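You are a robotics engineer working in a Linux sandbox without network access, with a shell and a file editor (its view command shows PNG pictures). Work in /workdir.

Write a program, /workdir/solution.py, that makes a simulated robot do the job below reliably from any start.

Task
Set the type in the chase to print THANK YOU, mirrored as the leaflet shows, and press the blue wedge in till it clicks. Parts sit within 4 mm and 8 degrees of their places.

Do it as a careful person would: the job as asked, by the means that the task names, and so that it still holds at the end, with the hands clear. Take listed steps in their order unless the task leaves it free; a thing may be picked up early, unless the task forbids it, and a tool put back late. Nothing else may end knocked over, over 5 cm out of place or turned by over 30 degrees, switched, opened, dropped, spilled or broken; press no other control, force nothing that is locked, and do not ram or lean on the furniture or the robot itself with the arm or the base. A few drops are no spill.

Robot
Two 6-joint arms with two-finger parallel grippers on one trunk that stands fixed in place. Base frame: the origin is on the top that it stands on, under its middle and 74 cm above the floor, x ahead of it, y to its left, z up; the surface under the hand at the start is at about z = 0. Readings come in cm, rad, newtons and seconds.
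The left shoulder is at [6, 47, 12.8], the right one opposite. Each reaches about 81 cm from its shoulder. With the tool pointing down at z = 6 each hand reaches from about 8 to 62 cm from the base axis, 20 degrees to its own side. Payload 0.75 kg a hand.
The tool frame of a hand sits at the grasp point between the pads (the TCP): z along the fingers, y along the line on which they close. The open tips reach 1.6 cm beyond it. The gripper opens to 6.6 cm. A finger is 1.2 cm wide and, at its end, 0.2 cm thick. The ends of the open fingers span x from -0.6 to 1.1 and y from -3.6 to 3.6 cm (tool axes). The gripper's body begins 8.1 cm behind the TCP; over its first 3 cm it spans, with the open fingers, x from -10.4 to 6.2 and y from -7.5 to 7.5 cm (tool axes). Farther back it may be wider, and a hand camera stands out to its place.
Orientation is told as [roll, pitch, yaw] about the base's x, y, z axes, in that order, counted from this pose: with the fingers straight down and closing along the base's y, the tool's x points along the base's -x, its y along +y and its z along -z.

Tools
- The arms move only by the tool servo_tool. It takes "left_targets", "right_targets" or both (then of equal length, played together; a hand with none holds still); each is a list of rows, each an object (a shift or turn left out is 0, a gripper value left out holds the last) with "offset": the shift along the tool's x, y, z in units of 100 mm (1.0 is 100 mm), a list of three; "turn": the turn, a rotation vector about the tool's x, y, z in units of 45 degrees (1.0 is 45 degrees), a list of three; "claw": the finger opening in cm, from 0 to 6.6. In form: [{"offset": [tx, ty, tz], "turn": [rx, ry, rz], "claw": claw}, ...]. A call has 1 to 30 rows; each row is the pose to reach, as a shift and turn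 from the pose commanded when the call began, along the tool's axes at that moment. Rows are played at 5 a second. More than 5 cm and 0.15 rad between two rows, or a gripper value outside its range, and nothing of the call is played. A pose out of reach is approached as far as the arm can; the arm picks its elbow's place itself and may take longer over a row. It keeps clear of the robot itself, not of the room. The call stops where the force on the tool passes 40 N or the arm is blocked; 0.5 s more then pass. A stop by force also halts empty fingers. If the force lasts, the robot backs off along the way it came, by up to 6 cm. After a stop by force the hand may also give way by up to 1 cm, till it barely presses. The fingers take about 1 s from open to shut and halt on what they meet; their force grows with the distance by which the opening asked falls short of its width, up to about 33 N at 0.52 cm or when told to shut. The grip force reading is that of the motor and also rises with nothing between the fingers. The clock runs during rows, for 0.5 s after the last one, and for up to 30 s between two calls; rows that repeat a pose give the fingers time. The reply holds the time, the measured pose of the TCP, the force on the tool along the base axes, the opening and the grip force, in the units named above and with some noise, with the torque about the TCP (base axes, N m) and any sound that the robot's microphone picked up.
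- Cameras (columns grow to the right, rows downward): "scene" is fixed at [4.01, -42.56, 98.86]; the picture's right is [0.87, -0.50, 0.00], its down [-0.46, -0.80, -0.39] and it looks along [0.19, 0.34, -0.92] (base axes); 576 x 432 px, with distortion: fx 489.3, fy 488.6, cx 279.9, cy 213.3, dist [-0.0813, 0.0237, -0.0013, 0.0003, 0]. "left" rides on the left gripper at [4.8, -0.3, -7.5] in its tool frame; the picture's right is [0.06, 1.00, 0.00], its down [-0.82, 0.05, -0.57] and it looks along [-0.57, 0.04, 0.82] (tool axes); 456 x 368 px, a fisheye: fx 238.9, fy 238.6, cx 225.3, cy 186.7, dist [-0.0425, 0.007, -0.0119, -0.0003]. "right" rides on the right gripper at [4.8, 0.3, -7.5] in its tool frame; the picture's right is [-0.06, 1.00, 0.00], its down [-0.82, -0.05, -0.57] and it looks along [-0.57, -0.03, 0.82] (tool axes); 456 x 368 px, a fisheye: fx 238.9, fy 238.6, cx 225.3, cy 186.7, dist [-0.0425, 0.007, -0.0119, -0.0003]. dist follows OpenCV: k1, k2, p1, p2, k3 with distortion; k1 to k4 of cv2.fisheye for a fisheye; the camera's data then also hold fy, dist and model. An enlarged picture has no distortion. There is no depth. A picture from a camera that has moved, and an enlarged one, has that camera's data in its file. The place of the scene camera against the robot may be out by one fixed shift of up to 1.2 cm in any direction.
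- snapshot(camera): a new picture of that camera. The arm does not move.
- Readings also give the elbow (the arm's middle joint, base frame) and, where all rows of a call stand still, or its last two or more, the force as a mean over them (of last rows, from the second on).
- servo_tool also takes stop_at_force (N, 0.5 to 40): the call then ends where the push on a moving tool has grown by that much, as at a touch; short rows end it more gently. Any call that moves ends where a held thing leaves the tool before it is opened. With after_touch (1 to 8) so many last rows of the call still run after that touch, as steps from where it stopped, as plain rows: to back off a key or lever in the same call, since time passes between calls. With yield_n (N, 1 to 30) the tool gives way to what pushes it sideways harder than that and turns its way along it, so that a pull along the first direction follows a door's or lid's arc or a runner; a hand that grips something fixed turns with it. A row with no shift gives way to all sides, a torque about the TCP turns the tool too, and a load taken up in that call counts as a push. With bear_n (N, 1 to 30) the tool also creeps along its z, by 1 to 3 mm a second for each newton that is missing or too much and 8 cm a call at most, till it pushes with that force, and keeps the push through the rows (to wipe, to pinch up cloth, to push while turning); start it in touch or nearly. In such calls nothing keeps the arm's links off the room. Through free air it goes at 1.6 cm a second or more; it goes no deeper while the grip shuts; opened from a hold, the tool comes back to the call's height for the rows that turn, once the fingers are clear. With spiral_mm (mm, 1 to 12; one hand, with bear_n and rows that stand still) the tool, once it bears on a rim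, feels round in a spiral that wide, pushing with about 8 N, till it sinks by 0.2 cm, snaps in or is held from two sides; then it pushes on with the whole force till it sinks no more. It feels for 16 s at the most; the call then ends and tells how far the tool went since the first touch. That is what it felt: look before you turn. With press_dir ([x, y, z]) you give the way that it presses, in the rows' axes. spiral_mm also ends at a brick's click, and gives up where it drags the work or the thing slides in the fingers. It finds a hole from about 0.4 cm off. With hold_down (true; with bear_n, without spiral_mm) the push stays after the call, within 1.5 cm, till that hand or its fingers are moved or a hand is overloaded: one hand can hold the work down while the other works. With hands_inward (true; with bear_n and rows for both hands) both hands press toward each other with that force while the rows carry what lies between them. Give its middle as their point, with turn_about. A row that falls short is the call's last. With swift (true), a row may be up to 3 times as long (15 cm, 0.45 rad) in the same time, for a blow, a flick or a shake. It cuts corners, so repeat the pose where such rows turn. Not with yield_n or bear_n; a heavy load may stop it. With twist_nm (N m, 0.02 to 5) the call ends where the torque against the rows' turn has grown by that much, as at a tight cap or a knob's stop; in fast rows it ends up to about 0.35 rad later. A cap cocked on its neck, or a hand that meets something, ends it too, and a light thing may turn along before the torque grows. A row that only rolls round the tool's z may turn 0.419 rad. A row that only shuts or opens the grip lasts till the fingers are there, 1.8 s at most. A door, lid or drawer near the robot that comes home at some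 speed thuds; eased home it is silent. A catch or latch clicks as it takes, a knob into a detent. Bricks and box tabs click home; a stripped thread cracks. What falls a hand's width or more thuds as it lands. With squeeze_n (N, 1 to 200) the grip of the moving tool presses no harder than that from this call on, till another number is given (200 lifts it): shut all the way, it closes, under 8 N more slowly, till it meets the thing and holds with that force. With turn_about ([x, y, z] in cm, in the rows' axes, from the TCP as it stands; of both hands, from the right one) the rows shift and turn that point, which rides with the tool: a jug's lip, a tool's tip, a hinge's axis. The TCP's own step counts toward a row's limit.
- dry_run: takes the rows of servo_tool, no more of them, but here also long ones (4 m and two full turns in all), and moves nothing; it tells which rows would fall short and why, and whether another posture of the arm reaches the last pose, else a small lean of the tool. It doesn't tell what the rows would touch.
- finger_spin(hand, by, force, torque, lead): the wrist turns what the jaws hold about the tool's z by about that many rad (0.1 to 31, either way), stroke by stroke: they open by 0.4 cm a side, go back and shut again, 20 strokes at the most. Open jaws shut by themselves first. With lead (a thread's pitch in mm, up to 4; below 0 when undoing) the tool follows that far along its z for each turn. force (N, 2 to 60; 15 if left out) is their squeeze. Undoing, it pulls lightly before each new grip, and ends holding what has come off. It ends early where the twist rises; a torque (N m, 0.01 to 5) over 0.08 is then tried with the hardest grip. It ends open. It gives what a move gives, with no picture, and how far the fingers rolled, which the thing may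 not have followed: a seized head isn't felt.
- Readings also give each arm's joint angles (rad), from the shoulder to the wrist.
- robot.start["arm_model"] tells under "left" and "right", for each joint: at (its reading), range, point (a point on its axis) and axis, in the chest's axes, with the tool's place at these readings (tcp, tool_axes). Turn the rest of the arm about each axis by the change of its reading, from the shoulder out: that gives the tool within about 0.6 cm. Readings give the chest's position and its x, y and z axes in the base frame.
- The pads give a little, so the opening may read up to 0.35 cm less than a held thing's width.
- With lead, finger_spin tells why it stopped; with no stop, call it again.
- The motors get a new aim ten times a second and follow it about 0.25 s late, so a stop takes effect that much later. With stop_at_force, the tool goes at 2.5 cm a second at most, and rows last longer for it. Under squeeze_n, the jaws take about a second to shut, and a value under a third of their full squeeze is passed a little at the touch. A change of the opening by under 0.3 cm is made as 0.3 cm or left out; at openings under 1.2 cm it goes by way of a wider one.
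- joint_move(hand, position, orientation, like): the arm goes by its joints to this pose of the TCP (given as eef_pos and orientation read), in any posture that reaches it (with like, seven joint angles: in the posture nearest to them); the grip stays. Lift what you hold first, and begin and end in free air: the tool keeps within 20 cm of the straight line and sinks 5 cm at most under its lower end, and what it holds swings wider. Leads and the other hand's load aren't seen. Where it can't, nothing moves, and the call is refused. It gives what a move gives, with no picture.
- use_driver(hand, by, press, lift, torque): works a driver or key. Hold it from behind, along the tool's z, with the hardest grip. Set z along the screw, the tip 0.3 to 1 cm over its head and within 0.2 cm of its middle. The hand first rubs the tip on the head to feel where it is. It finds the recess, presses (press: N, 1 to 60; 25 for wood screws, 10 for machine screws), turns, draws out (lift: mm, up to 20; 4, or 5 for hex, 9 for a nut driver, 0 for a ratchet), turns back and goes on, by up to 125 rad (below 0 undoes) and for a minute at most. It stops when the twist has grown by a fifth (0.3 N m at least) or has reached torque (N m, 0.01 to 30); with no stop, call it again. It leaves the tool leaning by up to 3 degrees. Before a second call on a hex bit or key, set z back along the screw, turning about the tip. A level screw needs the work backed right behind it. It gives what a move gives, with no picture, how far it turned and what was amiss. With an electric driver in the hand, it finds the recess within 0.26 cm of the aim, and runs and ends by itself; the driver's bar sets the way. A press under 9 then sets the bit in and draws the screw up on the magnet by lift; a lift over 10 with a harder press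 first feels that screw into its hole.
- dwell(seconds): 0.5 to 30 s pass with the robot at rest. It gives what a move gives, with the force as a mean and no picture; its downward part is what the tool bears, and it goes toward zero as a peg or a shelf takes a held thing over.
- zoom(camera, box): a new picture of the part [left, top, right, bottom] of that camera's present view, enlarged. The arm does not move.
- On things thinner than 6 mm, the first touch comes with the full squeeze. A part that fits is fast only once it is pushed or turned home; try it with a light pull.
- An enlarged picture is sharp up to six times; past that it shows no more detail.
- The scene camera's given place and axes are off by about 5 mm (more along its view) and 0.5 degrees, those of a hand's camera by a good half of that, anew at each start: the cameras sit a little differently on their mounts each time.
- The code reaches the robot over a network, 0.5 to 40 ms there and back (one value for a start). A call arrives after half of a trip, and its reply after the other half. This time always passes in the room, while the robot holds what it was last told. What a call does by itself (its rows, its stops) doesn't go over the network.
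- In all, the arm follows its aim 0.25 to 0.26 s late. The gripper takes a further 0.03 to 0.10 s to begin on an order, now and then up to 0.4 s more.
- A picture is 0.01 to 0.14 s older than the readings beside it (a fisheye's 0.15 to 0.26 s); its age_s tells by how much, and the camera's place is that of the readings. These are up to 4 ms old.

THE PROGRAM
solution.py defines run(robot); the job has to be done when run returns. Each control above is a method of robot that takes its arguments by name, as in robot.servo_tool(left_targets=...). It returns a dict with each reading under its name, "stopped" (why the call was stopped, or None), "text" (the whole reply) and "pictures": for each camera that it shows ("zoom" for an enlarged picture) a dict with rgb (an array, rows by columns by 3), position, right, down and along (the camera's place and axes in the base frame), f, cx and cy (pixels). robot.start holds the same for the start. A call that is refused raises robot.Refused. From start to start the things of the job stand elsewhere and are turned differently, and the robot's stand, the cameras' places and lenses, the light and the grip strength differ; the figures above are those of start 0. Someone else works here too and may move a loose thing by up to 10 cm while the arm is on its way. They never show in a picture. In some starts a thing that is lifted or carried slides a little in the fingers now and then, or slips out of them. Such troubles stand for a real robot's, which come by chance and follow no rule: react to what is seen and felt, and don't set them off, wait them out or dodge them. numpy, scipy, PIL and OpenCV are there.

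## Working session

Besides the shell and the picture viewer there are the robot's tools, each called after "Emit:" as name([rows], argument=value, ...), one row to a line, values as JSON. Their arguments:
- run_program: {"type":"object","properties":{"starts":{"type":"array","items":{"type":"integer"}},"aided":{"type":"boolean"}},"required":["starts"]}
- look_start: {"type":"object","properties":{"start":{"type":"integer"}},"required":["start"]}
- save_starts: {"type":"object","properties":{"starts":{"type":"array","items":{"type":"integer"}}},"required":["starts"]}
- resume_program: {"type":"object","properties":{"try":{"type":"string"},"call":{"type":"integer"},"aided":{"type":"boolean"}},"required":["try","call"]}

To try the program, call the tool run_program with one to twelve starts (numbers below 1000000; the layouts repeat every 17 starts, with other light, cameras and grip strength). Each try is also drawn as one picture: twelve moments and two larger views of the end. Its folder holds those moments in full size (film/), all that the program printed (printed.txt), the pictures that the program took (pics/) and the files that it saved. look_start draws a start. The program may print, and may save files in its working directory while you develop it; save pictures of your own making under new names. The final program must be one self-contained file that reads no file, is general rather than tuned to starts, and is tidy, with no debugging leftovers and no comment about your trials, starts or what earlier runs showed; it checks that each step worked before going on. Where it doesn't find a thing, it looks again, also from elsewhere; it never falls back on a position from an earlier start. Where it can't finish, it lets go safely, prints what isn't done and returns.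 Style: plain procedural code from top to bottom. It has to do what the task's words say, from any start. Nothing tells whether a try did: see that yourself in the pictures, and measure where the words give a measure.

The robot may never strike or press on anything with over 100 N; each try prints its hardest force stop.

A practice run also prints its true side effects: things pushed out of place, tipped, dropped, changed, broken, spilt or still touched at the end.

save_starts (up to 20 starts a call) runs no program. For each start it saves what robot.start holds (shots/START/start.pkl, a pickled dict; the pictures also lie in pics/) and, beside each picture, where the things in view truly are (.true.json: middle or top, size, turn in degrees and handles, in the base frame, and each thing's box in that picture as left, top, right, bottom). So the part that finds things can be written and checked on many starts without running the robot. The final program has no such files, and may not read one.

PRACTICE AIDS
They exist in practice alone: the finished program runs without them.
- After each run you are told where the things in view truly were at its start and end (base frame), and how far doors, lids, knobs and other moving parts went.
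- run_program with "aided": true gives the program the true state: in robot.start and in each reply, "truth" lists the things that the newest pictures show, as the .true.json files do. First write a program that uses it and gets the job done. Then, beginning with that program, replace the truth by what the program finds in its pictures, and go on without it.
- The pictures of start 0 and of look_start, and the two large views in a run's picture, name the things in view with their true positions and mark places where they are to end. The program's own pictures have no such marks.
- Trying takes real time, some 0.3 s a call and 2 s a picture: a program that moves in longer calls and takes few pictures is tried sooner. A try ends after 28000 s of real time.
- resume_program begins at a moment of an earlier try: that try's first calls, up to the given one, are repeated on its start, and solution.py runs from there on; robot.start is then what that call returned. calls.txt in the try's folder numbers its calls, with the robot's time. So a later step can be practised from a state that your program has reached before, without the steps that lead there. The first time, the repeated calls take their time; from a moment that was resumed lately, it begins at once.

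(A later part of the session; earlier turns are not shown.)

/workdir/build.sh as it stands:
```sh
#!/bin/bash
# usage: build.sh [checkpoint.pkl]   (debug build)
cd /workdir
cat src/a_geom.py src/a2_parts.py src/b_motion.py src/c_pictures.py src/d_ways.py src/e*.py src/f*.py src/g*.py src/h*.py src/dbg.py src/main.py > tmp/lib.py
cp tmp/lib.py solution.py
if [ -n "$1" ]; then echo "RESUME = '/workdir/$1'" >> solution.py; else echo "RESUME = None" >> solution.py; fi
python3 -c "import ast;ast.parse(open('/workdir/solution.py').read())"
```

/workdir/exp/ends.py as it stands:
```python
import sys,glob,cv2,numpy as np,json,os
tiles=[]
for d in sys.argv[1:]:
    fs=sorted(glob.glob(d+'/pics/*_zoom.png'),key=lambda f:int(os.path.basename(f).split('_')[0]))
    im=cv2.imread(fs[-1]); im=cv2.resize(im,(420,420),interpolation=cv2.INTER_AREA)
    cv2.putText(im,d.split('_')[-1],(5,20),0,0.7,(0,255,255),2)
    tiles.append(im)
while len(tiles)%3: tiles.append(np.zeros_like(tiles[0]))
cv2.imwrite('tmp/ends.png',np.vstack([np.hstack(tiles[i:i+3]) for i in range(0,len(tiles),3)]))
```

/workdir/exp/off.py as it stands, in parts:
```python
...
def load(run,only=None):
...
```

View /workdir/tmp/ends.png

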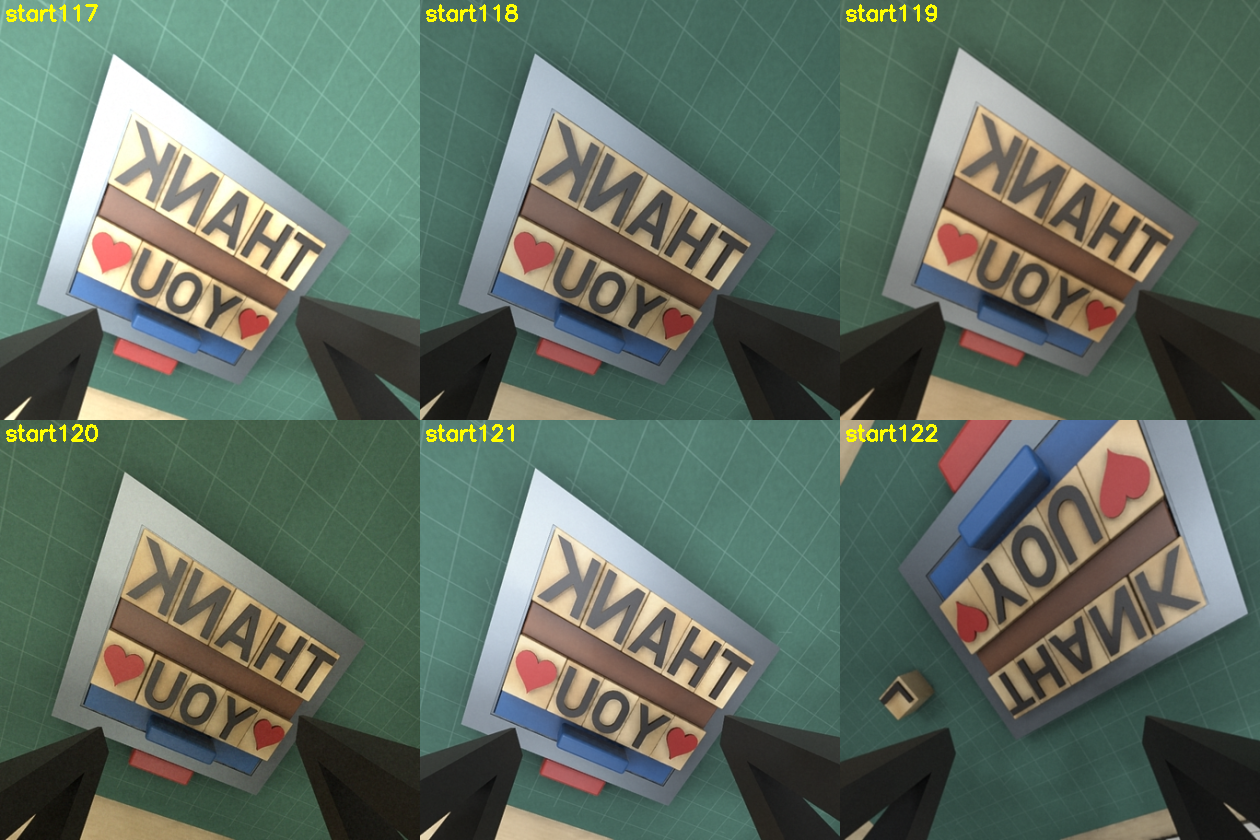

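Emit:
run_program(starts=[123,124,125,126,127], aided=false)

```text
start 123: the program ran to its end; ended at 1259 s after 690 calls; force stops 0; side effects: none; picture: runs/030_start123/film.png
truly, at the start (base frame, cm): letter t type block middle [13.3, 26.6, 2.0], turned 21.0 degrees; letter h type block middle [6.7, -31.8, 1.2], turned -20.0 degrees; letter a type block middle [33.9, -23.5, 2.0], turned 11.0 degrees; letter n type block middle [21.8, 19.6, 2.0], turned 27.0 degrees; letter k type block middle [25.4, -27.9, 2.0], turned -73.0 degrees; heart type block middle [5.9, -18.9, 1.2], turned 70.0 degrees; letter y type block middle [7.9, 26.7, 1.8], turned 59.0 degrees; letter o type block middle [16.2, 33.3, 2.0], turned 99.0 degrees; letter u type block middle [7.1, -10.7, 1.6], turned -80.0 degrees; heart type block middle [25.2, 28.9, 2.0], turned 165.0 degrees; walnut spacing bar middle [28.3, -3.1, 1.6], turned -93.0 degrees; blue locking wedge middle [37.0, -2.4, 1.1], turned -91.0 degrees; letter e type block middle [13.0, -23.9, 2.0], turned 1.0 degrees; letter v type block middle [13.0, 15.5, 2.0], turned -86.0 degrees
truly, at the end (base frame, cm): letter t type block middle [23.3, -3.5, 2.3], turned -90.0 degrees; letter h type block middle [23.3, -1.2, 2.3], turned -90.0 degrees; letter a type block middle [23.4, 1.2, 2.3], turned -90.0 degrees; letter n type block middle [23.4, 3.7, 2.3], turned -90.0 degrees; letter k type block middle [23.4, 6.1, 2.3], turned -90.0 degrees; heart type block middle [18.8, 6.1, 2.3], turned -90.0 degrees; letter y type block middle [18.7, -0.8, 2.3], turned -91.0 degrees; letter o type block middle [18.8, 1.5, 2.3], turned 89.0 degrees; letter u type block middle [18.8, 3.8, 2.3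], turned -90.0 degrees; heart type block middle [18.7, -3.3, 2.3], turned -90.0 degrees; walnut spacing bar middle [21.1, 1.4, 1.9], turned 90.0 degrees; blue locking wedge middle [16.3, 1.5, 2.7], turned 89.0 degrees; letter e type block middle [13.0, -23.9, 2.0], turned 1.0 degrees
THANK YOU is set and the wedge has clicked in

start 124: the program ran to its end; ended at 1177 s after 660 calls; force stops 0; side effects: none; picture: runs/030_start124/film.png
truly, at the start (base frame, cm): letter t type block middle [25.1, 13.4, 2.0], turned 133.0 degrees; letter h type block middle [37.5, -52.8, 1.1], turned -51.0 degrees; letter a type block middle [42.0, -47.0, 2.0], turned 135.0 degrees; letter n type block middle [16.1, 7.7, 1.2], turned 88.0 degrees; letter k type block middle [23.0, -31.5, 2.0], turned -88.0 degrees; heart type block middle [21.9, -37.0, 2.0], turned -43.0 degrees; letter y type block middle [33.8, 13.4, 2.0], turned -19.0 degrees; letter o type block middle [25.1, 6.5, 2.0], turned -34.0 degrees; letter u type block middle [20.0, -20.7, 2.0], turned 170.0 degrees; heart type block middle [24.5, 0.2, 2.0], turned -107.0 degrees; walnut spacing bar middle [36.5, -38.0, 1.6], turned -88.0 degrees; blue locking wedge middle [43.9, -36.2, 1.6], turned 87.0 degrees; steel chase middle [29.3, -18.0, 1.6], turned -90.0 degrees; type project board middle [32.5, -18.0, 0.4], turned -90.0 degrees; letter v type block middle [23.0, -4.5, 2.0], turned -86.0 degrees; letter l type block middle [29.2, -31.5, 2.0], turned -176.0 degrees
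truly, at the end (base frame, cm): letter t type block middle [33.2, -22.8, 2.3], turned -90.0 degrees; letter h type block middle [33.2, -20.6, 2.3], turned 90.0 degrees; letter a type block middle [33.2, -18.2, 2.3], turned -90.0 degrees; letter n type block middle [33.2, -15.7, 2.3], turned 90.0 degrees; letter k type block middle [33.2, -13.3, 2.3], turned -90.0 degrees; heart type block middle [28.5, -22.7, 2.3], turned -90.0 degrees; letter y type block middle [28.5, -20.2, 2.3], turned -90.0 degrees; letter o type block middle [28.5, -17.8, 2.3], turned -90.0 degrees; letter u type block middle [28.5, -15.6, 2.3], turned -90.0 degrees; heart type block middle [28.6, -13.3, 2.3], turned -91.0 degrees; walnut spacing bar middle [30.9, -17.9, 1.9], turned 90.0 degrees; blue locking wedge middle [26.2, -17.9, 2.7], turned -91.0 degrees; letter e type block middle [23.0, -43.9, 2.0], turned 1.0 degrees; letter l type block middle [29.2, -31.5, 2.0], turned -176.0 degrees; steel chase middle [29.3, -17.9, 1.6], turned -90.0 degrees; type project board middle [32.5, -18.0, 0.4], turned -90.0 degrees
THANK YOU is set and the wedge has clicked in

start 125: the program ran to its end; ended at 1198 s after 665 calls; force stops 0; side effects: none; picture: runs/030_start125/film.png
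truly, at the start (base frame, cm): letter t type block middle [35.4, 12.1, 2.0], turned -77.0 degrees; letter h type block middle [33.0, -35.1, 2.0], turned -180.0 degrees; letter a type block middle [29.6, -26.2, 2.0], turned -76.0 degrees; letter n type block middle [17.1, -13.2, 1.6], turned 48.0 degrees; letter k type block middle [20.8, -25.3, 2.0], turned -174.0 degrees; heart type block middle [16.8, -31.4, 1.6], turned -119.0 degrees; letter y type block middle [20.6, 19.8, 2.0], turned 78.0 degrees; letter o type block middle [36.7, 22.6, 2.0], turned -8.0 degrees; letter u type block middle [20.1, 25.1, 1.6], turned 127.0 degrees; heart type block middle [19.3, 14.4, 2.0], turned -105.0 degrees; walnut spacing bar middle [36.5, -28.0, 1.6], turned -88.0 degrees; blue locking wedge middle [42.5, -18.6, 1.6], turned -6.0 degrees; steel chase middle [29.3, -8.0, 1.6], turned -90.0 degrees; type project board middle [32.5, -8.0, 0.4], turned -90.0 degrees; letter v type block middle [23.0, 5.5, 2.0], turned -86.0 degrees; letter l type block middle [29.2, -21.5, 2.0], turned -176.0 degrees
truly, at the end (base frame, cm): letter t type block middle [33.2, -13.0, 2.3], turned -90.0 degrees; letter h type block middle [33.2, -10.7, 2.3], turned -90.0 degrees; letter a type block middle [33.2, -8.3, 2.3], turned -90.0 degrees; letter n type block middle [33.2, -5.8, 2.3], turned -90.0 degrees; letter k type block middle [33.2, -3.4, 2.3], turned -90.0 degrees; heart type block middle [28.6, -12.8, 2.3], turned -90.0 degrees; letter y type block middle [28.6, -10.3, 2.3], turned -90.0 degrees; letter o type block middle [28.6, -8.0, 2.3], turned -90.0 degrees; letter u type block middle [28.6, -5.8, 2.3], turned -90.0 degrees; heart type block middle [28.6, -3.4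, 2.3], turned -90.0 degrees; walnut spacing bar middle [30.9, -8.1, 1.9], turned 90.0 degrees; blue locking wedge middle [26.2, -8.1, 2.7], turned 90.0 degrees; letter e type block middle [23.0, -33.9, 2.0], turned 1.0 degrees; letter l type block middle [29.2, -21.5, 2.0], turned -176.0 degrees
THANK YOU is set and the wedge has clicked in

start 126: the program ran to its end; ended at 1268 s after 701 calls; force stops 0; side effects: none; picture: runs/030_start126/film.png
truly, at the start (base frame, cm): letter t type block middle [17.1, 14.4, 1.5], turned 78.0 degrees; letter h type block middle [18.6, -26.9, 2.0], turned -165.0 degrees; letter a type block middle [33.7, -49.2, 2.0], turned -134.0 degrees; letter n type block middle [15.3, -8.8, 1.2], turned -158.0 degrees; letter k type block middle [28.5, -46.4, 2.0], turned -101.0 degrees; heart type block middle [42.9, -42.2, 2.0], turned 66.0 degrees; letter y type block middle [38.3, 12.2, 2.0], turned 28.0 degrees; letter o type block middle [31.7, 13.3, 2.0], turned 103.0 degrees; letter u type block middle [30.4, 3.9, 2.0], turned 127.0 degrees; heart type block middle [24.9, 11.9, 2.0], turned 65.0 degrees; walnut spacing bar middle [36.5, -38.0, 1.6], turned -88.0 degrees; blue locking wedge middle [41.3, -25.8, 1.6], turned -96.0 degrees; steel chase middle [29.3, -18.0, 1.6], turned -90.0 degrees; letter v type block middle [23.0, -4.5, 2.0], turned -86.0 degrees; type project board middle [32.5, -18.0, 0.4], turned -90.0 degrees; letter l type block middle [29.2, -31.5, 2.0], turned -176.0 degrees
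truly, at the end (base frame, cm): letter t type block middle [33.2, -22.9, 2.3], turned -90.0 degrees; letter h type block middle [33.2, -20.6, 2.3], turned -90.0 degrees; letter a type block middle [33.2, -18.2, 2.3], turned -90.0 degrees; letter n type block middle [33.2, -15.8, 2.3], turned -90.0 degrees; letter k type block middle [33.2, -13.4, 2.3], turned -90.0 degrees; heart type block middle [28.6, -22.7, 2.3], turned -90.0 degrees; letter y type block middle [28.6, -20.3, 2.3], turned -90.0 degrees; letter o type block middle [28.6, -17.9, 2.3], turned -90.0 degrees; letter u type block middle [28.6, -15.7, 2.3], turned -90.0 degrees; heart type block middle [28.6, -13.3, 2.3], turned -90.0 degrees; walnut spacing bar middle [30.9, -18.0, 1.9], turned 90.0 degrees; blue locking wedge middle [26.2, -18.0, 2.7], turned 90.0 degrees; letter e type block middle [23.0, -43.9, 2.0], turned 1.0 degrees; letter l type block middle [29.2, -31.5, 2.0], turned -176.0 degrees; steel chase middle [29.3, -18.0, 1.6], turned -90.0 degrees; type project board middle [32.5, -18.0, 0.4], turned -90.0 degrees
THANK YOU is set and the wedge has clicked in

start 127: the program ran to its end; ended at 1182 s after 648 calls; force stops 0; side effects: none; picture: runs/030_start127/film.png
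truly, at the start (base frame, cm): letter t type block middle [31.2, -2.2, 2.0], turned 175.0 degrees; letter h type block middle [37.0, -42.1, 2.0], turned 148.0 degrees; letter a type block middle [27.1, -46.3, 1.6], turned 8.0 degrees; letter n type block middle [29.1, 10.4, 2.0], turned 45.0 degrees; letter k type block middle [20.8, -28.9, 2.0], turned 172.0 degrees; heart type block middle [29.1, -37.1, 2.0], turned 21.0 degrees; letter y type block middle [28.7, 3.5, 2.0], turned -164.0 degrees; letter o type block middle [34.0, 5.2, 2.0], turned 168.0 degrees; letter u type block middle [24.5, 21.8, 1.1], turned 104.0 degrees; heart type block middle [39.4, 14.1, 2.0], turned -15.0 degrees; walnut spacing bar middle [41.0, -32.6, 1.6], turned 152.0 degrees; blue locking wedge middle [43.2, -18.0, 1.6], turned 94.0 degrees; steel chase middle [29.3, -13.0, 1.6], turned -90.0 degrees; letter v type block middle [23.0, 0.5, 2.0], turned -86.0 degrees; type project board middle [32.5, -13.0, 0.4], turned -90.0 degrees; letter l type block middle [29.2, -26.5, 2.0], turned -176.0 degrees
truly, at the end (base frame, cm): letter t type block middle [33.5, -17.9, 2.3], turned -89.0 degrees; letter h type block middle [33.5, -15.7, 2.3], turned 91.0 degrees; letter a type block middle [33.5, -13.2, 2.3], turned -89.0 degrees; letter n type block middle [33.4, -10.8, 2.3], turned 91.0 degrees; letter k type block middle [33.4, -8.3, 2.3], turned -89.0 degrees; heart type block middle [28.9, -17.8, 2.3], turned -89.0 degrees; letter y type block middle [28.9, -15.3, 2.3], turned -89.0 degrees; letter o type block middle [28.9, -13.0, 2.3], turned -89.0 degrees; letter u type block middle [28.8, -10.8, 2.3], turned -89.0 degrees; heart type block middle [28.8, -8.5, 2.3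], turned -89.0 degrees; walnut spacing bar middle [31.2, -13.1, 1.9], turned -89.0 degrees; blue locking wedge middle [26.4, -13.1, 2.7], turned -89.0 degrees; letter e type block middle [23.0, -38.9, 2.0], turned 1.0 degrees; letter l type block middle [29.2, -26.5, 2.0], turned -176.0 degrees
THANK YOU is set and the wedge has clicked in
```

```bash
cd /workdir && python3 exp/ends.py runs/030_* && cat runs/028_start113/printed.txt runs/029_start118/printed.txt && python3 - <<'EOF'
import json,glob
for f in sorted(glob.glob('start0/pics/*.json')):
    d=json.load(open(f)); print(f, list(d)[:20])
EOF
ls shots | head -30; ls shots/0/pics 2>/dev/null; python3 -c "
import json,glob
f=sorted(glob.glob('/workdir/shots/0/pics/*scene*.true.json'))[0]
print(json.dumps(json.load(open(f)))[:2500])"
```

```text
setting the heart: the fingers met something on their way to the part
THANK YOU is set and the wedge has clicked in
setting the U: the fingers met something on their way to the part
THANK YOU is set and the wedge has clicked in
start0/pics/000_left.json ['position', 'right', 'down', 'along', 'f', 'cx', 'cy', 'fy', 'dist', 'model', 'age_s']
start0/pics/000_right.json ['position', 'right', 'down', 'along', 'f', 'cx', 'cy', 'fy', 'dist', 'model', 'age_s']
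start0/pics/000_scene.json ['position', 'right', 'down', 'along', 'f', 'cx', 'cy', 'fy', 'dist', 'model', 'age_s']
0
1
10
11
12
13
14
15
16
2
3
4
5
6
7
8
9
000_left.json
000_left.png
000_left.true.json
000_right.json
000_right.png
000_right.true.json
000_scene.json
000_scene.png
000_scene.true.json
{"time_s": 0.0, "things": [{"name": "letter t type block", "centre": [29.5, 12.3, 2.0], "size": [2.2, 3.0, 2.3], "yaw": 176.0, "tilt": 0, "foot_top_z": [0.8, 3.1], "box": [253, 123, 267, 141]}, {"name": "letter h type block", "centre": [30.7, -48.4, 2.0], "size": [2.3, 3.0, 2.3], "yaw": -157.0, "tilt": 0, "foot_top_z": [0.8, 3.1], "box": [406, 358, 428, 379]}, {"name": "letter a type block", "centre": [42.0, -49.3, 2.0], "size": [2.5, 3.0, 2.3], "yaw": -153.0, "tilt": 0, "foot_top_z": [0.8, 3.1], "box": [456, 332, 478, 353]}, {"name": "letter n type block", "centre": [34.2, 6.2, 2.0], "size": [2.4, 3.0, 2.3], "yaw": -92.0, "tilt": 0, "foot_top_z": [0.8, 3.1], "box": [283, 135, 299, 153]}, {"name": "letter k type block", "centre": [17.6, -10.9, 1.7], "size": [2.4, 3.0, 2.3], "yaw": -68.0, "tilt": 21, "foot_top_z": [0.0, 3.5], "box": [253, 230, 273, 249]}, {"name": "heart type block", "centre": [49.3, -43.0, 1.2], "size": [2.5, 3.0, 2.3], "yaw": 112.0, "tilt": 90, "foot_top_z": [0.0, 2.5], "box": [465, 288, 485, 308]}, {"name": "letter y type block", "centre": [17.7, 9.9, 1.7], "size": [2.5, 3.0, 2.3], "yaw": -90.0, "tilt": 30, "foot_top_z": [0.0, 3.5], "box": [210, 154, 229, 172]}, {"name": "letter o type block", "centre": [27.9, 6.1, 2.0], "size": [2.2, 3.0, 2.3], "yaw": 138.0, "tilt": 0, "foot_top_z": [0.8, 3.1], "box": [261, 148, 273, 165]}, {"name": "letter u type block", "centre": [41.8, 5.9, 2.0], "size": [2.2, 3.0, 2.3], "yaw": -4.0, "tilt": 0, "foot_top_z": [0.8, 3.1],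 "box": [313, 123, 328, 140]}, {"name": "heart type block", "centre": [19.2, -21.7, 2.0], "size": [2.5, 3.0, 2.3], "yaw": 90.0, "tilt": 0, "foot_top_z": [0.8, 3.1], "box": [286, 270, 305, 289]}, {"name": "walnut spacing bar", "centre": [36.9, -36.5, 1.6], "size": [11.8, 1.6, 1.6], "yaw": -107.0, "tilt": 0, "foot_top_z": [0.8, 2.4], "box": [394, 271, 422, 330]}, {"name": "blue locking wedge", "centre": [42.3, -38.0, 2.4], "size": [11.8, 1.6, 3.2], "yaw": -92.0, "tilt": 0, "foot_top_z": [0.8, 4.0], "box": [415, 266, 454, 321]}, {"name": "steel chase", "centre": [29.3, -18.0, 1.6], "size": [14.8, 13.5, 1.5], "yaw": -90.0, "tilt": 0, "foot_top_z": [0.8, 2.3], "box": [289, 199, 366, 285]}, {"name": "type project board", "centre": [32.5, -18.0, 0.4], "size": [64.0, 28.0, 0.8], "yaw": -90.0, "tilt": 0, "foot_top_z": [0.0, 0.8], "box": [216, 101, 483, 399]}, {"name": "letter l type block", "centre": [29.2, -31.5, 2.0], "size": [2.0, 3.0, 2.3], "yaw": -176.0, "tilt": 0, "foot_top_z": [0.8, 3.1]
```

View /workdir/tmp/ends.png

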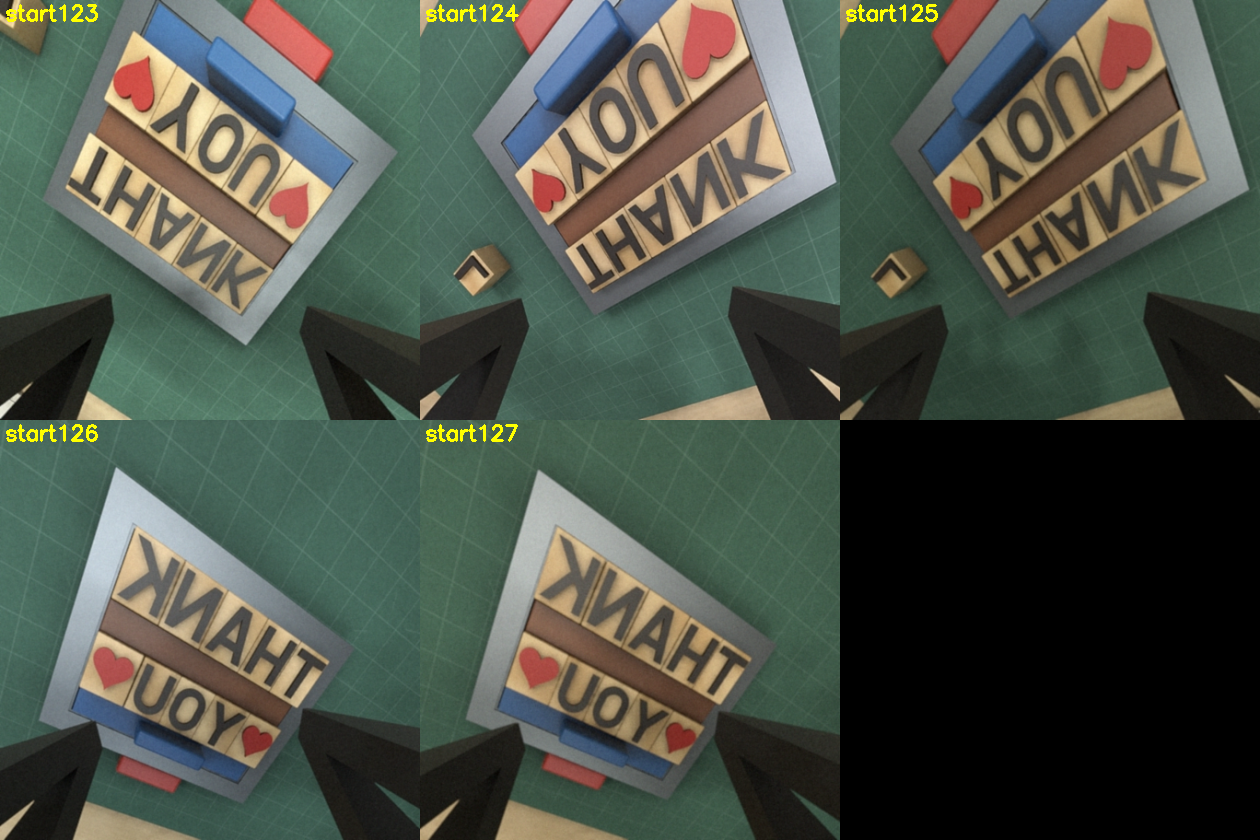

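View /workdir/start0/pics/000_scene.png

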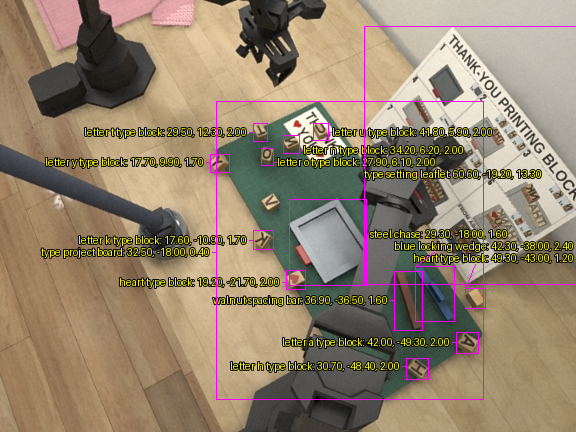

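```bash
cd /workdir && cat exp/sum.sh; ls runs/027_start49 | head; cat src/dbg.py | head -120
```

```text
#!/bin/bash
for d in "$@"; do echo "== $d $(tail -1 $d/log.txt | cut -d'|' -f1)"; grep -h "TROUBLE\|INJECT\|LOST\|reply\|Error\|no view\|searched" $d/log.txt | grep -v "heard: snap" | cut -c1-130; grep -o "^\[[^]]*\]\|[A-Za-z]*([^)]*) UNSEATED" $d/log.txt | grep -B1 UNSEATED; done
calls.txt
ck_0_0.pkl
ck_0_1.pkl
ck_10_0.pkl
ck_11_0.pkl
ck_11_1.pkl
ck_11_2.pkl
ck_1_0.pkl
ck_2_0.pkl
ck_3_0.pkl


import pickle, time
DBG = dict(calls=[], pics=[], notes=[], t0=time.time(), log=open('log.txt', 'w'))
def dbg_reply(job, reply):
    job.clock = reply['clock']
    DBG['calls'].append({k: v for k, v in reply.items() if k not in ('pictures', 'text', 'truth')})
    if 'truth' in reply: job.truth = reply['truth']
    extra = [l for l in reply['text'].split('\n') if not l.startswith(('clock', 'left_', 'right_', 'chest', 'left joints', 'right joints', 'stops so'))]
    if extra: say(job, '  reply:', extra)
def say(job, *a):
    print('[%.0f|c%d|p%d]' % (getattr(job, 'clock', 0), len(DBG['calls']), len(DBG['pics'])), *[np.round(x, 2) if isinstance(x, (np.ndarray, float, np.floating)) else x for x in a], file=DBG['log'], flush=True)
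def dbg_pic(job, arm, pic, raw):
    pic.index = len(DBG['pics'])
    name = 'dbg%03d.jpg' % (pic.index + 1)
    cv2.imwrite(name, np.ascontiguousarray(raw['rgb'][..., ::-1]), [cv2.IMWRITE_JPEG_QUALITY, 97, cv2.IMWRITE_JPEG_SAMPLING_FACTOR, cv2.IMWRITE_JPEG_SAMPLING_FACTOR_444])
    DBG['pics'].append(dict(arm=arm.name if arm else None, opening=arm.opening if arm else None, pic=pic, lens=lens(arm) if arm else None,
        raw={k: v for k, v in raw.items() if k != 'rgb'}, file=name, clock=getattr(job, 'clock', 0), valid=cv2.imencode('.png', pic.valid)[1],
        mount=arm.mount.copy() if arm else None, held=getattr(arm, 'held', None) and (arm.held.kind, arm.grip.copy()),
        things=[(t.kind, t.pose.copy(), t.seated) for t in getattr(job, 'things', [])]))
    if hasattr(job, 'setter'): dbg_slim(1)
def dbg_slim(keep=0):
    for p in DBG['pics'][:len(DBG['pics']) - keep]:
        if 'pic' in p: p['attrs'] = {k: v for k, v in vars(p.pop('pic')).items() if k not in ('shades', 'valid')}
def dbg_dump(job, end=True):
    dbg_slim()
    DBG['start'] = {k: v for k, v in job.robot.start.items() if k != 'pictures'}
    DBG['job'] = {k: v for k, v in vars(job).items() if k not in ('robot', 'pics', 'recent')}
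    pickle.dump(dict(DBG, log=None), open('log.pkl', 'wb'))
    if end:
        import resource
        print('real %.0f cpu %.0f mem %.0f' % (time.time() - DBG['t0'], time.process_time(), resource.getrusage(0).ru_maxrss / 1e3))
np.set_printoptions(precision=2, suppress=True, linewidth=200)

class Counter:
    def __init__(self, robot, n=0): self.robot, self.n, self.start, self.Refused = robot, n, robot.start, robot.Refused
    def __getattr__(self, name):
        def call(**k):
            self.n += 1
            return getattr(self.robot, name)(**k)
        return call
def checkpoint(job, name):
    state = {k: v for k, v in vars(job).items() if k != 'robot'}
    pickle.dump((job.robot.n, state), open('ck_%s.pkl' % name, 'wb'))
    dbg_dump(job, False)
    say(job, 'CHECKPOINT', name, 'call', job.robot.n)
def restore(robot, path):
    n, state = pickle.load(open(path, 'rb'))
    for i, s in enumerate(state['slots']): s.index = i
    state.setdefault('touched', state.pop('shaken', False)); state.setdefault('locked', False)
    return SimpleNamespace(robot=Counter(robot, n), **state)
def true_things(job):
    out = []
    m = job.true_mat
    for t in job.truth:
        n = t['name'].split()
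        k = n[1].upper() if n[0] == 'letter' else {'heart': 'heart', 'walnut': 'bar', 'blue': 'wedge', 'steel': 'chase'}.get(n[0])
        if k: out.append(SimpleNamespace(kind=k, c=np.array(t['centre']) + np.r_[job.mat.pose[:2, 3] - m, 0], yaw=t['yaw'], tilt=t['tilt'], z=t['foot_top_z']))
    return out
def say_truth(job, thing):
    if not hasattr(job, 'truth'): return
    for t in job.truth:
        if 'board' in t['name']: job.true_mat = np.array(t['centre'][:2])
        if 'chase' in t['name'] and not hasattr(job, 'true_mat'): job.true_mat = np.array(t['centre'][:2]) + (3.2, 0)
    if not hasattr(job, 'true_mat'): job.true_mat = np.array([22.5, 2.0])
    c = apply(thing.pose, (0, {'chase': -0.65}.get(thing.kind, 0), {'bar': .8, 'wedge': 1.6, 'chase': .45}.get(thing.kind, 1.15)))
    ts = [t for t in true_things(job) if t.kind == thing.kind]
    t = min(ts, key=lambda t: norm(t.c - c)) if ts else None
    say(job, '    est', thing.kind, c, 'yaw %.1f lean %.1f' % (np.degrees(heading(thing.pose)), np.degrees(lean(thing.pose))), *(['| true', t.c, t.yaw, t.tilt, t.z, 'err', c - t.c] if t else []))
def dbg_crash(job, trouble):
    if not isinstance(trouble, Trouble):
        import traceback; traceback.print_exc(file=DBG['log']); print('CRASH', type(trouble))
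INJECT = 0
def dbg_drop(job, arm, path):
    if not (INJECT and arm.held and path): return path
    rng = DBG.setdefault('rng', np.random.default_rng(int(abs(job.arms[0].errors[0]) * 1e7)))
    if rng.random() > INJECT or DBG.get('drops', 0) >= 4: return path
    DBG['drops'] = DBG.get('drops', 0) + 1
    i = min(len(path) - 1, int(rng.random() ** 0.6 * len(path) * 1.1))
    if i: follow(job, arm, path[:i])
    say(job, 'INJECTED DROP', arm.held.kind, tool_pose(arm)[:3, 3] - job.chase.pose[:3, 3])
    set_claw(job, arm, min(OPEN, arm.opening + 0.8), rows=2); set_claw(job, arm, 0, rows=4)
    return path[i:]
```

```bash
cd /workdir && python3 - <<'EOF'
import numpy as np
# true end places as run_program told them: chase at start (x,y), chase at end or None, T H A N K, heart Y O U heart, bar, wedge
D={
111:((29.3,-8),None,[(33.2,-12.9),(33.2,-10.6),(33.2,-8.2),(33.2,-5.7),(33.2,-3.3),(28.6,-12.8),(28.6,-10.3),(28.6,-7.9),(28.6,-5.7),(28.6,-3.4),(30.9,-7.9),(26.2,-8.0)]),
112:((29.3,-8),None,[(33.1,-13.0),(33.2,-10.7),(33.2,-8.3),(33.2,-5.9),(33.2,-3.5),(28.5,-12.8),(28.6,-10.3),(28.6,-8.0),(28.6,-5.8),(28.6,-3.4),(30.9,-8.1),(26.2,-8.0)]),
113:((29.3,-3),None,[(33.2,-7.9),(33.2,-5.6),(33.2,-3.2),(33.2,-0.8),(33.2,1.6),(28.6,-7.8),(28.6,-5.3),(28.6,-2.9),(28.6,-0.7),(28.6,1.6),(30.9,-3.0),(26.2,-3.0)]),
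114:((29.3,-18),(29.4,-18.2),[(33.3,-23.1),(33.2,-20.9),(33.2,-18.5),(33.2,-16.0),(33.2,-13.6),(28.7,-23.0),(28.6,-20.5),(28.6,-18.2),(28.6,-16.0),(28.6,-13.6),(30.9,-18.3),(26.2,-18.3)]),
115:((29.3,-18),(29.3,-18.0),[(33.2,-22.9),(33.2,-20.7),(33.2,-18.2),(33.2,-15.8),(33.2,-13.4),(28.6,-22.8),(28.6,-20.3),(28.6,-17.9),(28.6,-15.7),(28.6,-13.4),(30.9,-18.1),(26.2,-18.0)]),
116:((24.3,2),None,[(28.2,-3.3),(28.3,-1.1),(28.3,1.3),(28.3,3.8),(28.3,6.2),(23.6,-3.2),(23.6,-0.7),(23.7,1.7),(23.7,3.9),(23.7,6.2),(26.0,1.5),(21.3,1.6)]),
117:((29.3,-8),None,[(33.4,-12.9),(33.4,-10.7),(33.4,-8.2),(33.4,-5.8),(33.4,-3.4),(28.8,-12.8),(28.8,-10.3),(28.8,-7.9),(28.8,-5.7),(28.8,-3.4),(31.1,-8.1),(26.4,-8.0)]),
118:((29.3,-8),None,[(33.2,-13.0),(33.2,-10.8),(33.2,-8.4),(33.2,-5.9),(33.2,-3.5),(28.6,-12.9),(28.6,-10.4),(28.6,-8.1),(28.6,-5.9),(28.6,-3.6),(30.9,-8.2),(26.2,-8.2)]),
119:((29.3,-18),(29.3,-18.2),[(33.2,-23.1),(33.2,-20.9),(33.2,-18.5),(33.2,-16.0),(33.2,-13.6),(28.6,-23.0),(28.6,-20.5),(28.6,-18.1),(28.6,-15.9),(28.6,-13.6),(30.9,-18.3),(26.2,-18.2)]),
120:((29.3,-13),None,[(33.5,-17.8),(33.4,-15.6),(33.4,-13.1),(33.4,-10.7),(33.4,-8.3),(28.9,-17.7),(28.8,-15.3),(28.8,-12.9),(28.8,-10.7),(28.8,-8.3),(31.1,-13.0),(26.4,-13.0)]),
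121:((29.3,-18),(29.4,-18.0),[(33.3,-22.9),(33.3,-20.6),(33.3,-18.2),(33.3,-15.8),(33.3,-13.4),(28.7,-22.8),(28.7,-20.3),(28.7,-18.0),(28.7,-15.8),(28.7,-13.4),(31.0,-18.1),(26.3,-18.0)]),
122:((29.3,-8),None,[(33.2,-12.9),(33.2,-10.6),(33.2,-8.2),(33.2,-5.8),(33.2,-3.3),(28.6,-12.7),(28.6,-10.3),(28.6,-7.9),(28.6,-5.7),(28.6,-3.4),(30.9,-8.1),(26.2,-8.0)]),
123:((19.3,2),None,[(23.3,-3.5),(23.3,-1.2),(23.4,1.2),(23.4,3.7),(23.4,6.1),(18.7,-3.3),(18.7,-0.8),(18.8,1.5),(18.8,3.8),(18.8,6.1),(21.1,1.4),(16.3,1.5)]),
124:((29.3,-18),(29.3,-17.9),[(33.2,-22.8),(33.2,-20.6),(33.2,-18.2),(33.2,-15.7),(33.2,-13.3),(28.5,-22.7),(28.5,-20.2),(28.5,-17.8),(28.5,-15.6),(28.6,-13.3),(30.9,-17.9),(26.2,-17.9)]),
125:((29.3,-8),None,[(33.2,-13.0),(33.2,-10.7),(33.2,-8.3),(33.2,-5.8),(33.2,-3.4),(28.6,-12.8),(28.6,-10.3),(28.6,-8.0),(28.6,-5.8),(28.6,-3.4),(30.9,-8.1),(26.2,-8.1)]),
126:((29.3,-18),(29.3,-18.0),[(33.2,-22.9),(33.2,-20.6),(33.2,-18.2),(33.2,-15.8),(33.2,-13.4),(28.6,-22.7),(28.6,-20.3),(28.6,-17.9),(28.6,-15.7),(28.6,-13.3),(30.9,-18.0),(26.2,-18.0)]),
127:((29.3,-13),None,[(33.5,-17.9),(33.5,-15.7),(33.5,-13.2),(33.4,-10.8),(33.4,-8.3),(28.9,-17.8),(28.9,-15.3),(28.9,-13.0),(28.8,-10.8),(28.8,-8.5),(31.2,-13.1),(26.4,-13.1)])}
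px=0.65  # the pocket's middle lies this far ahead of the chase's listed middle (red tab)
nom=np.array([(px+3.15,y) for y in(-4.8,-2.55,-0.15,2.3,4.7)]+[(px-1.45,y) for y in(-4.675,-2.2,0.15,2.35,4.675)]+[(px+0.85,0),(px-3.8,0)])
for s,(c0,c1,P) in D.items():
    P=np.array(P); e=P-nom-c0; m=e.mean(0)
    print(s,'forme shift',np.round(m,2),'worst vs chase start %.2f'%np.linalg.norm(e,axis=1).max(),'worst within forme %.2f'%np.linalg.norm(e-m,axis=1).max(),
          '' if c1 is None else 'worst vs chase end %.2f'%np.linalg.norm(P-nom-c1,axis=1).max())
EOF
```

```text
111 forme shift [ 0.1  -0.04] worst vs chase start 0.16 worst within forme 0.14 
112 forme shift [ 0.08 -0.13] worst vs chase start 0.22 worst within forme 0.14 
113 forme shift [ 0.1  -0.07] worst vs chase start 0.16 worst within forme 0.08 
114 forme shift [ 0.11 -0.32] worst vs chase start 0.38 worst within forme 0.09 worst vs chase end 0.16
115 forme shift [ 0.1  -0.08] worst vs chase start 0.18 worst within forme 0.10 worst vs chase end 0.18
116 forme shift [ 0.17 -0.49] worst vs chase start 0.59 worst within forme 0.09 
117 forme shift [ 0.3  -0.08] worst vs chase start 0.34 worst within forme 0.10 
118 forme shift [ 0.1  -0.22] worst vs chase start 0.29 worst within forme 0.05 
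119 forme shift [ 0.1  -0.29] worst vs chase start 0.36 worst within forme 0.10 worst vs chase end 0.18
120 forme shift [ 0.31 -0.02] worst vs chase start 0.40 worst within forme 0.09 
121 forme shift [ 0.2  -0.09] worst vs chase start 0.25 worst within forme 0.10 worst vs chase end 0.18
122 forme shift [ 0.1  -0.06] worst vs chase start 0.14 worst within forme 0.07 
123 forme shift [ 0.25 -0.61] worst vs chase start 0.73 worst within forme 0.15 
124 forme shift [0.06 0.02] worst vs chase start 0.14 worst within forme 0.09 worst vs chase end 0.18
125 forme shift [ 0.1  -0.12] worst vs chase start 0.22 worst within forme 0.08 
126 forme shift [ 0.1  -0.05] worst vs chase start 0.14 worst within forme 0.08 worst vs chase end 0.14
127 forme shift [ 0.35 -0.11] worst vs chase start 0.43 worst within forme 0.12 
```

```bash
cd /workdir && for r in 027_start49 027_start55; do grep -B7 -A5 "fingers met something" runs/$r/log.txt | cut -c1-230; echo; done; grep -l "fingers met something" runs/0[12]*/log.txt
```

```text
[995|c305|p116]    led to [ 0.08 -0.06  0.08] now [-0.06  0.06  0.14] [ 0.18  0.69 -0.04] F [ 8.8 15.6 -0.6]
[1009|c310|p118] review chase e0.73 [-0.09  0.06 -0.02 -0.  ]
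[1009|c310|p118]     T(-0.02 -0.31 0 e70 p98 i93 +1 r0.0) H(0.02 -0.26 -0 e65 p99 i91 +0 r-0.0) A(0.03 -0.09 0 e61 p98 i93 +3 r-0.0) N(0.02 -0.08 -0 e64 p98 i93 +2 r0.1) K(-0.04 -0.05 0 e63 p97 i90 +4 r0.0)
[1009|c310|p118] CHECKPOINT 5_0 call 552
[1024|c314|p120] inspected bar -> bar e0.68 p0.87 i0.00 f0.0
[1024|c314|p120]     est bar [ 43.8  -22.13   1.62] yaw 81.0 lean 0.0 | true [ 43.87 -22.16   1.6 ] -99.0 0 [0.8, 2.4] err [-0.07  0.04  0.02]
[1027|c315|p121] pick bar right tilt 0 w1.6 e0.80 p0.99 i0.00 [ 0.05  0.04 -0.01]
[1032|c317|p121] TROUBLE the fingers met something on their way to the part
[1047|c322|p123] review chase e0.71 [-0.02  0.01  0.04 -0.  ]
[1047|c322|p123]     T(-0.02 -0.31 -0 e70 p98 i92 +2 r-0.0) H(0.02 -0.26 -0 e65 p99 i91 +0 r-0.0) A(0.04 -0.09 0 e61 p98 i93 +0 r-0.0) N(0.05 -0.08 0 e66 p98 i91 +1 r0.1) K(-0.02 -0.04 -0 e61 p97 i91 +4 r0.0)
[1047|c322|p123] CHECKPOINT 5_2 call 574
[1062|c326|p125] inspected bar -> bar e0.51 p0.84 i0.00 f0.0
[1062|c326|p125]     est bar [ 41.97 -24.61   1.63] yaw 80.7 lean 0.0 | true [ 41.77 -26.46   1.6 ] -99.0 0 [0.8, 2.4] err [0.2  1.85 0.03]
--
[1296|c409|p155]    led to [ 0.08 -0.06  0.24] now [-0.02 -0.18  0.22] [-0.1   0.35 -0.08] F [-4.1 -2.7  5.6]
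[1308|c414|p157] review chase e0.72 [-0.07 -0.02 -0.02 -0.  ]
[1308|c414|p157]     T(-0.02 -0.06 0 e64 p90 i92 +2 r-0.1) H(0.01 -0.07 0 e63 p92 i92 +1 r0.0) A(-0.06 -0.06 0 e60 p90 i94 +1 r0.0) N(-0.01 -0.06 0 e60 p89 i92 +0 r0.0) K(-0.07 -0.06 0 e54 p88 i90 +3 r0.0) bar(-0.05 -0.08 -0 e71 p
[1308|c414|p157] CHECKPOINT 7_0 call 732
[1316|c416|p159] inspected Y -> Y e0.80 p0.98 i0.97 f2.0
[1316|c416|p159]     est Y [19.75 -9.53  1.96] yaw -176.1 lean 0.0 | true [19.77 -9.56  2.  ] -176.0 0 [0.8, 3.1] err [-0.03  0.03 -0.04]
[1320|c417|p160] pick Y right tilt 0 w3.0 e0.82 p0.96 i0.96 [0.01 0.06 0.01]
[1329|c421|p160] TROUBLE the fingers met something on their way to the part
[1339|c425|p162] review chase e0.74 [-0.01 -0.   -0.02 -0.  ]
[1339|c425|p162]     T(-0.03 -0.07 0 e72 p97 i92 +-1 r-0.0) H(0.00 -0.08 0 e71 p98 i91 +1 r-0.0) A(-0.06 -0.07 0 e68 p96 i94 +1 r-0.0) N(-0.01 -0.07 0 e68 p96 i91 +2 r0.0) K(-0.08 -0.06 -0 e60 p94 i89 +6 r0.0) bar(-0.06 -0.06 0 e6
[1339|c425|p162] CHECKPOINT 7_2 call 753
[1347|c427|p164] inspected Y -> Y e0.79 p0.98 i0.97 f2.0
[1347|c427|p164]     est Y [19.73 -9.52  1.94] yaw -176.0 lean 0.0 | true [19.77 -9.56  2.  ] -176.0 0 [0.8, 3.1] err [-0.04  0.04 -0.06]

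[1709|c533|p198]    led to [ 0.08 -0.06  0.4 ] now [-0.02 -0.05  0.37] [-0.25  0.14 -0.17] F [-0.2 -5.   6.2]
[1720|c538|p200] review chase e0.71 [0.04 0.05 0.01 0.  ]
[1720|c538|p200]     T(0.02 -0.08 -0 e71 p93 i94 +7 r0.1) H(0.05 -0.08 0 e67 p94 i91 +6 r0.1) A(0.00 -0.08 0 e69 p92 i94 +-1 r0.0) N(0.05 -0.07 0 e67 p95 i91 +-0 r0.0) K(0.02 -0.07 -0 e60 p92 i91 +4 r0.2) bar(0.03 -0.04 -0 e72 p88
[1720|c538|p200] CHECKPOINT 11_0 call 946
[1744|c543|p202] inspected wedge -> wedge e0.64 p0.95 i0.00 f0.0
[1744|c543|p202]     est wedge [36.35 -2.21  1.18] yaw 89.2 lean 67.3 | true [36.28 -2.27  1.1 ] -91.0 67 [-0.2, 2.5] err [0.07 0.06 0.08]
[1762|c547|p203] pick wedge left tilt 17 w4.4 e0.72 p0.87 i0.00 [-0.07  0.01 -0.05]
[1771|c551|p203] TROUBLE the fingers met something on their way to the part
[1781|c555|p205] review chase e0.73 [-0.23 -0.02  0.01  0.  ]
[1781|c555|p205]     T(-0.02 -0.05 -0 e71 p97 i93 +-3 r0.0) H(0.02 -0.07 0 e66 p93 i92 +0 r0.1) A(-0.02 -0.07 1 e67 p92 i94 +-0 r0.0) N(0.04 -0.07 0 e66 p95 i90 +4 r0.1) K(-0.00 -0.08 0 e63 p94 i92 +4 r0.1) bar(0.03 -0.03 -0 e72 p
[1781|c555|p205] CHECKPOINT 11_2 call 973
[1803|c559|p207] inspected wedge -> wedge e0.64 p0.95 i0.00 f0.0
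[1803|c559|p207]     est wedge [36.34 -2.21  1.14] yaw 89.2 lean 67.4 | true [36.28 -2.27  1.1 ] -91.0 67 [-0.2, 2.5] err [0.06 0.06 0.04]

runs/017_start4/log.txt
runs/019_start11/log.txt
runs/027_start49/log.txt
runs/027_start55/log.txt
```

```bash
cd /workdir && export OMP_NUM_THREADS=1 OPENBLAS_NUM_THREADS=1 && python3 - <<'EOF'
import pickle,numpy as np
np.set_printoptions(precision=2,suppress=True,linewidth=200)
for run,arm,c0,c1 in (('027_start49','right',313,319),('027_start49','right',415,423),('027_start55','left',545,553)):
    D=pickle.load(open('runs/%s/log.pkl'%run,'rb'))
    print(run)
    for i in range(c0,c1):
        c=D['calls'][i]
        print(' c%d t%.1f'%(i+1,c['clock']),np.array(c[arm+'_eef_pos']),np.array(c[arm+'_orientation']),'F',np.array(c[arm+'_ft_force']),'w',c[arm+'_gripper_width'],c['stopped'])
EOF
```

```text
027_start49
 c314 t1023.5 [ 42.   -21.53  11.77] [ 0.14  0.03 -1.04] F [12.5  7.1  0.5] w 6.58 None
 c315 t1026.8 [ 43.73 -22.     8.44] [-0.    0.07 -1.75] F [-9.7 -4.6 -0.3] w 6.58 None
 c316 t1029.1 [ 43.76 -22.11   6.34] [-0.01  0.07 -1.75] F [2.3 1.8 4.2] w 2.79 None
 c317 t1031.6 [ 43.84 -22.08   4.13] [-0.    0.08 -1.76] F [-3.1 -2.  16.3] w 2.82 None
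 c318 t1034.0 [ 43.84 -22.02   9.12] [-0.01  0.08 -1.75] F [-0.1 -0.4 -6.9] w 2.79 None
 c319 t1035.7 [ 43.89 -22.05   9.26] [-0.    0.08 -1.76] F [ 1.2  0.7 -5.2] w 6.58 None
027_start49
 c416 t1316.5 [19.4  -9.03  8.64] [ 0.07 -0.09  1.02] F [ 5.  12.1  0.6] w 6.58 None
 c417 t1320.4 [19.24 -8.92  9.  ] [0.06 0.04 0.05] F [ -4.5 -10.3  -1.9] w 6.58 None
 c418 t1322.4 [19.32 -8.88  7.06] [0.07 0.03 0.04] F [0.9 1.7 5.5] w 4.18 None
 c419 t1325.0 [19.47 -8.83  4.68] [0.07 0.03 0.04] F [-1.2 -2.9 17.2] w 4.1 None
 c420 t1326.3 [19.4  -8.82  5.44] [0.06 0.03 0.04] F [-0.8 -1.  -8.1] w 4.18 None
 c421 t1328.7 [19.38 -8.77  4.63] [0.07 0.03 0.04] F [ 0.7 -0.2 19. ] w 4.1 None
 c422 t1330.8 [19.25 -8.8   9.09] [0.08 0.03 0.04] F [-0.2 -0.2 -8. ] w 4.18 None
 c423 t1332.4 [19.26 -8.75  9.24] [0.08 0.03 0.04] F [-0.6  0.2 -7.2] w 6.58 None
027_start55
 c546 t1760.5 [39.75  3.81 10.78] [ 0.   -0.26 -0.02] F [-9.8 15.  -1.3] w 6.57 None
 c547 t1762.0 [34.59 -2.74  7.65] [-0.03 -0.28 -0.03] F [-8.9 17.6 -1.1] w 6.57 None
 c548 t1764.3 [35.13 -2.75  5.62] [-0.03 -0.29 -0.02] F [ 0.4 -1.9  4.3] w 5.59 None
 c549 t1766.9 [35.92 -2.72  2.54] [-0.03 -0.28 -0.02] F [ 1.7 -5.3  9.1] w 5.59 None
 c550 t1768.6 [35.4  -2.72  4.02] [-0.03 -0.28 -0.03] F [-1.2  3.  -7.3] w 5.59 None
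 c551 t1771.2 [35.96 -3.1   3.18] [-0.05 -0.29 -0.02] F [-5.6  8.5  2.7] w 5.59 None
 c552 t1773.7 [36.11 -2.95  8.95] [-0.05 -0.29 -0.02] F [-0.9  2.7 -7.4] w 5.59 None
 c553 t1775.1 [36.08 -2.99  9.07] [-0.05 -0.29 -0.02] F [ 0.6 -1.6 -6.3] w 6.57 None
```

```bash
cd /workdir && for r in 019_start11 017_start4; do grep -B4 -A1 "fingers met something" runs/$r/log.txt | cut -c1-200; echo; done; grep -n "" runs/028_start113/calls.txt | awk 'NR>=1' | sed -n '1,3p'; ls runs/028_start113/pics | grep png | sed 's/_zoom.png//' | sort -n | tr '\n' ' '
```

```text
[1014|c328|p121] CHECKPOINT 9_7 call 572
[1024|c330|p123] inspected U -> U e0.78 p0.98 i0.92 f2.0
[1024|c330|p123]     est U [29.49  0.14  2.2 ] yaw -88.1 lean 0.0 | true [29.48  0.1   2.3 ] -88.0 0 [1.1, 3.4] err [ 0.01  0.04 -0.1 ]
[1036|c334|p124] pick U left tilt 20 w2.2 e0.83 p0.99 i0.93 [-0.01 -0.08  0.01]
[1041|c336|p124] TROUBLE the fingers met something on their way to the part
[1044|c338|p124] CHECKPOINT 9_8 call 588

[329|c94|p44] CHECKPOINT 1_1 call 181
[335|c96|p46] inspected H -> H e0.79 p0.98 i0.83 f2.0
[335|c96|p46]     est H [10.59 -7.76  1.89] yaw -150.1 lean 0.0 | true [32.98 -5.74  2.  ] -150.0 0 [0.8, 3.1] err [-22.39  -2.02  -0.11]
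[350|c100|p47] pick H left tilt 0 w2.3 e0.83 p0.99 i0.80 [-0.14  0.07  0.02]
[358|c104|p47] TROUBLE the fingers met something on their way to the part
[362|c106|p47] CHECKPOINT 1_2 call 199
--
[1007|c330|p114] CHECKPOINT 9_1 call 559
[1026|c335|p116] inspected U -> U e0.70 p0.96 i0.85 f2.0
[1026|c335|p116]     est U [  6.48 -10.59   1.39] yaw -79.2 lean 20.8 | true [28.78 -8.54  1.6 ] -80.0 21 [0.0, 3.2] err [-22.29  -2.04  -0.21]
[1041|c339|p117] pick U left tilt 18 w2.2 e0.72 p0.98 i0.88 [-0.16  0.12  0.02]
[1051|c343|p117] TROUBLE the fingers met something on their way to the part
[1055|c345|p117] CHECKPOINT 9_2 call 580

1:1 0.8 s joint_move
2:2 1.5 s joint_move
3:3 1.5 s zoom
000_left.png 000_right.png 000_scene.png 003 007 012 016 021 025 028 035 038 042 045 051 056 059 063 066 071 079 082 086 091 094 098 105 109 112 117 122 125 128 131 136 139 144 147 152 155 158 174 177 184 192 204 207 210 214 217 224 236 239 244 247 250 258 270 273 276 279 282 297 301 304 312 324 327 331 334 337 345 356 359 362 365 369 377 378 388 392 396 399 403 412 423 426 432 435 438 454 457 464 473 485 488 491 498 501 514 517 524 531 542 545 551 554 557 570 573 580 587 598 601 607 610 613 627 630 637 646 649 652 655 658 666 678 681 684 687 690 706 709 713 727 730 733 742 743 758 761 
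```

```bash
cd /workdir && cp solution.py tmp/final_v2.py && cmp solution.py runs/030_start127/solution.py && md5sum solution.py && ./build.sh && tail -3 solution.py && python3 -m py_compile solution.py && echo built
```

```text
ff2cfa8d77d9fe5ae5f2eb8287c1bf81  solution.py
    print("not set: " + ", ".join(missing) if missing else "THANK YOU is set and the wedge has clicked in")
    dbg_dump(job)  # dbg
RESUME = None
built
```

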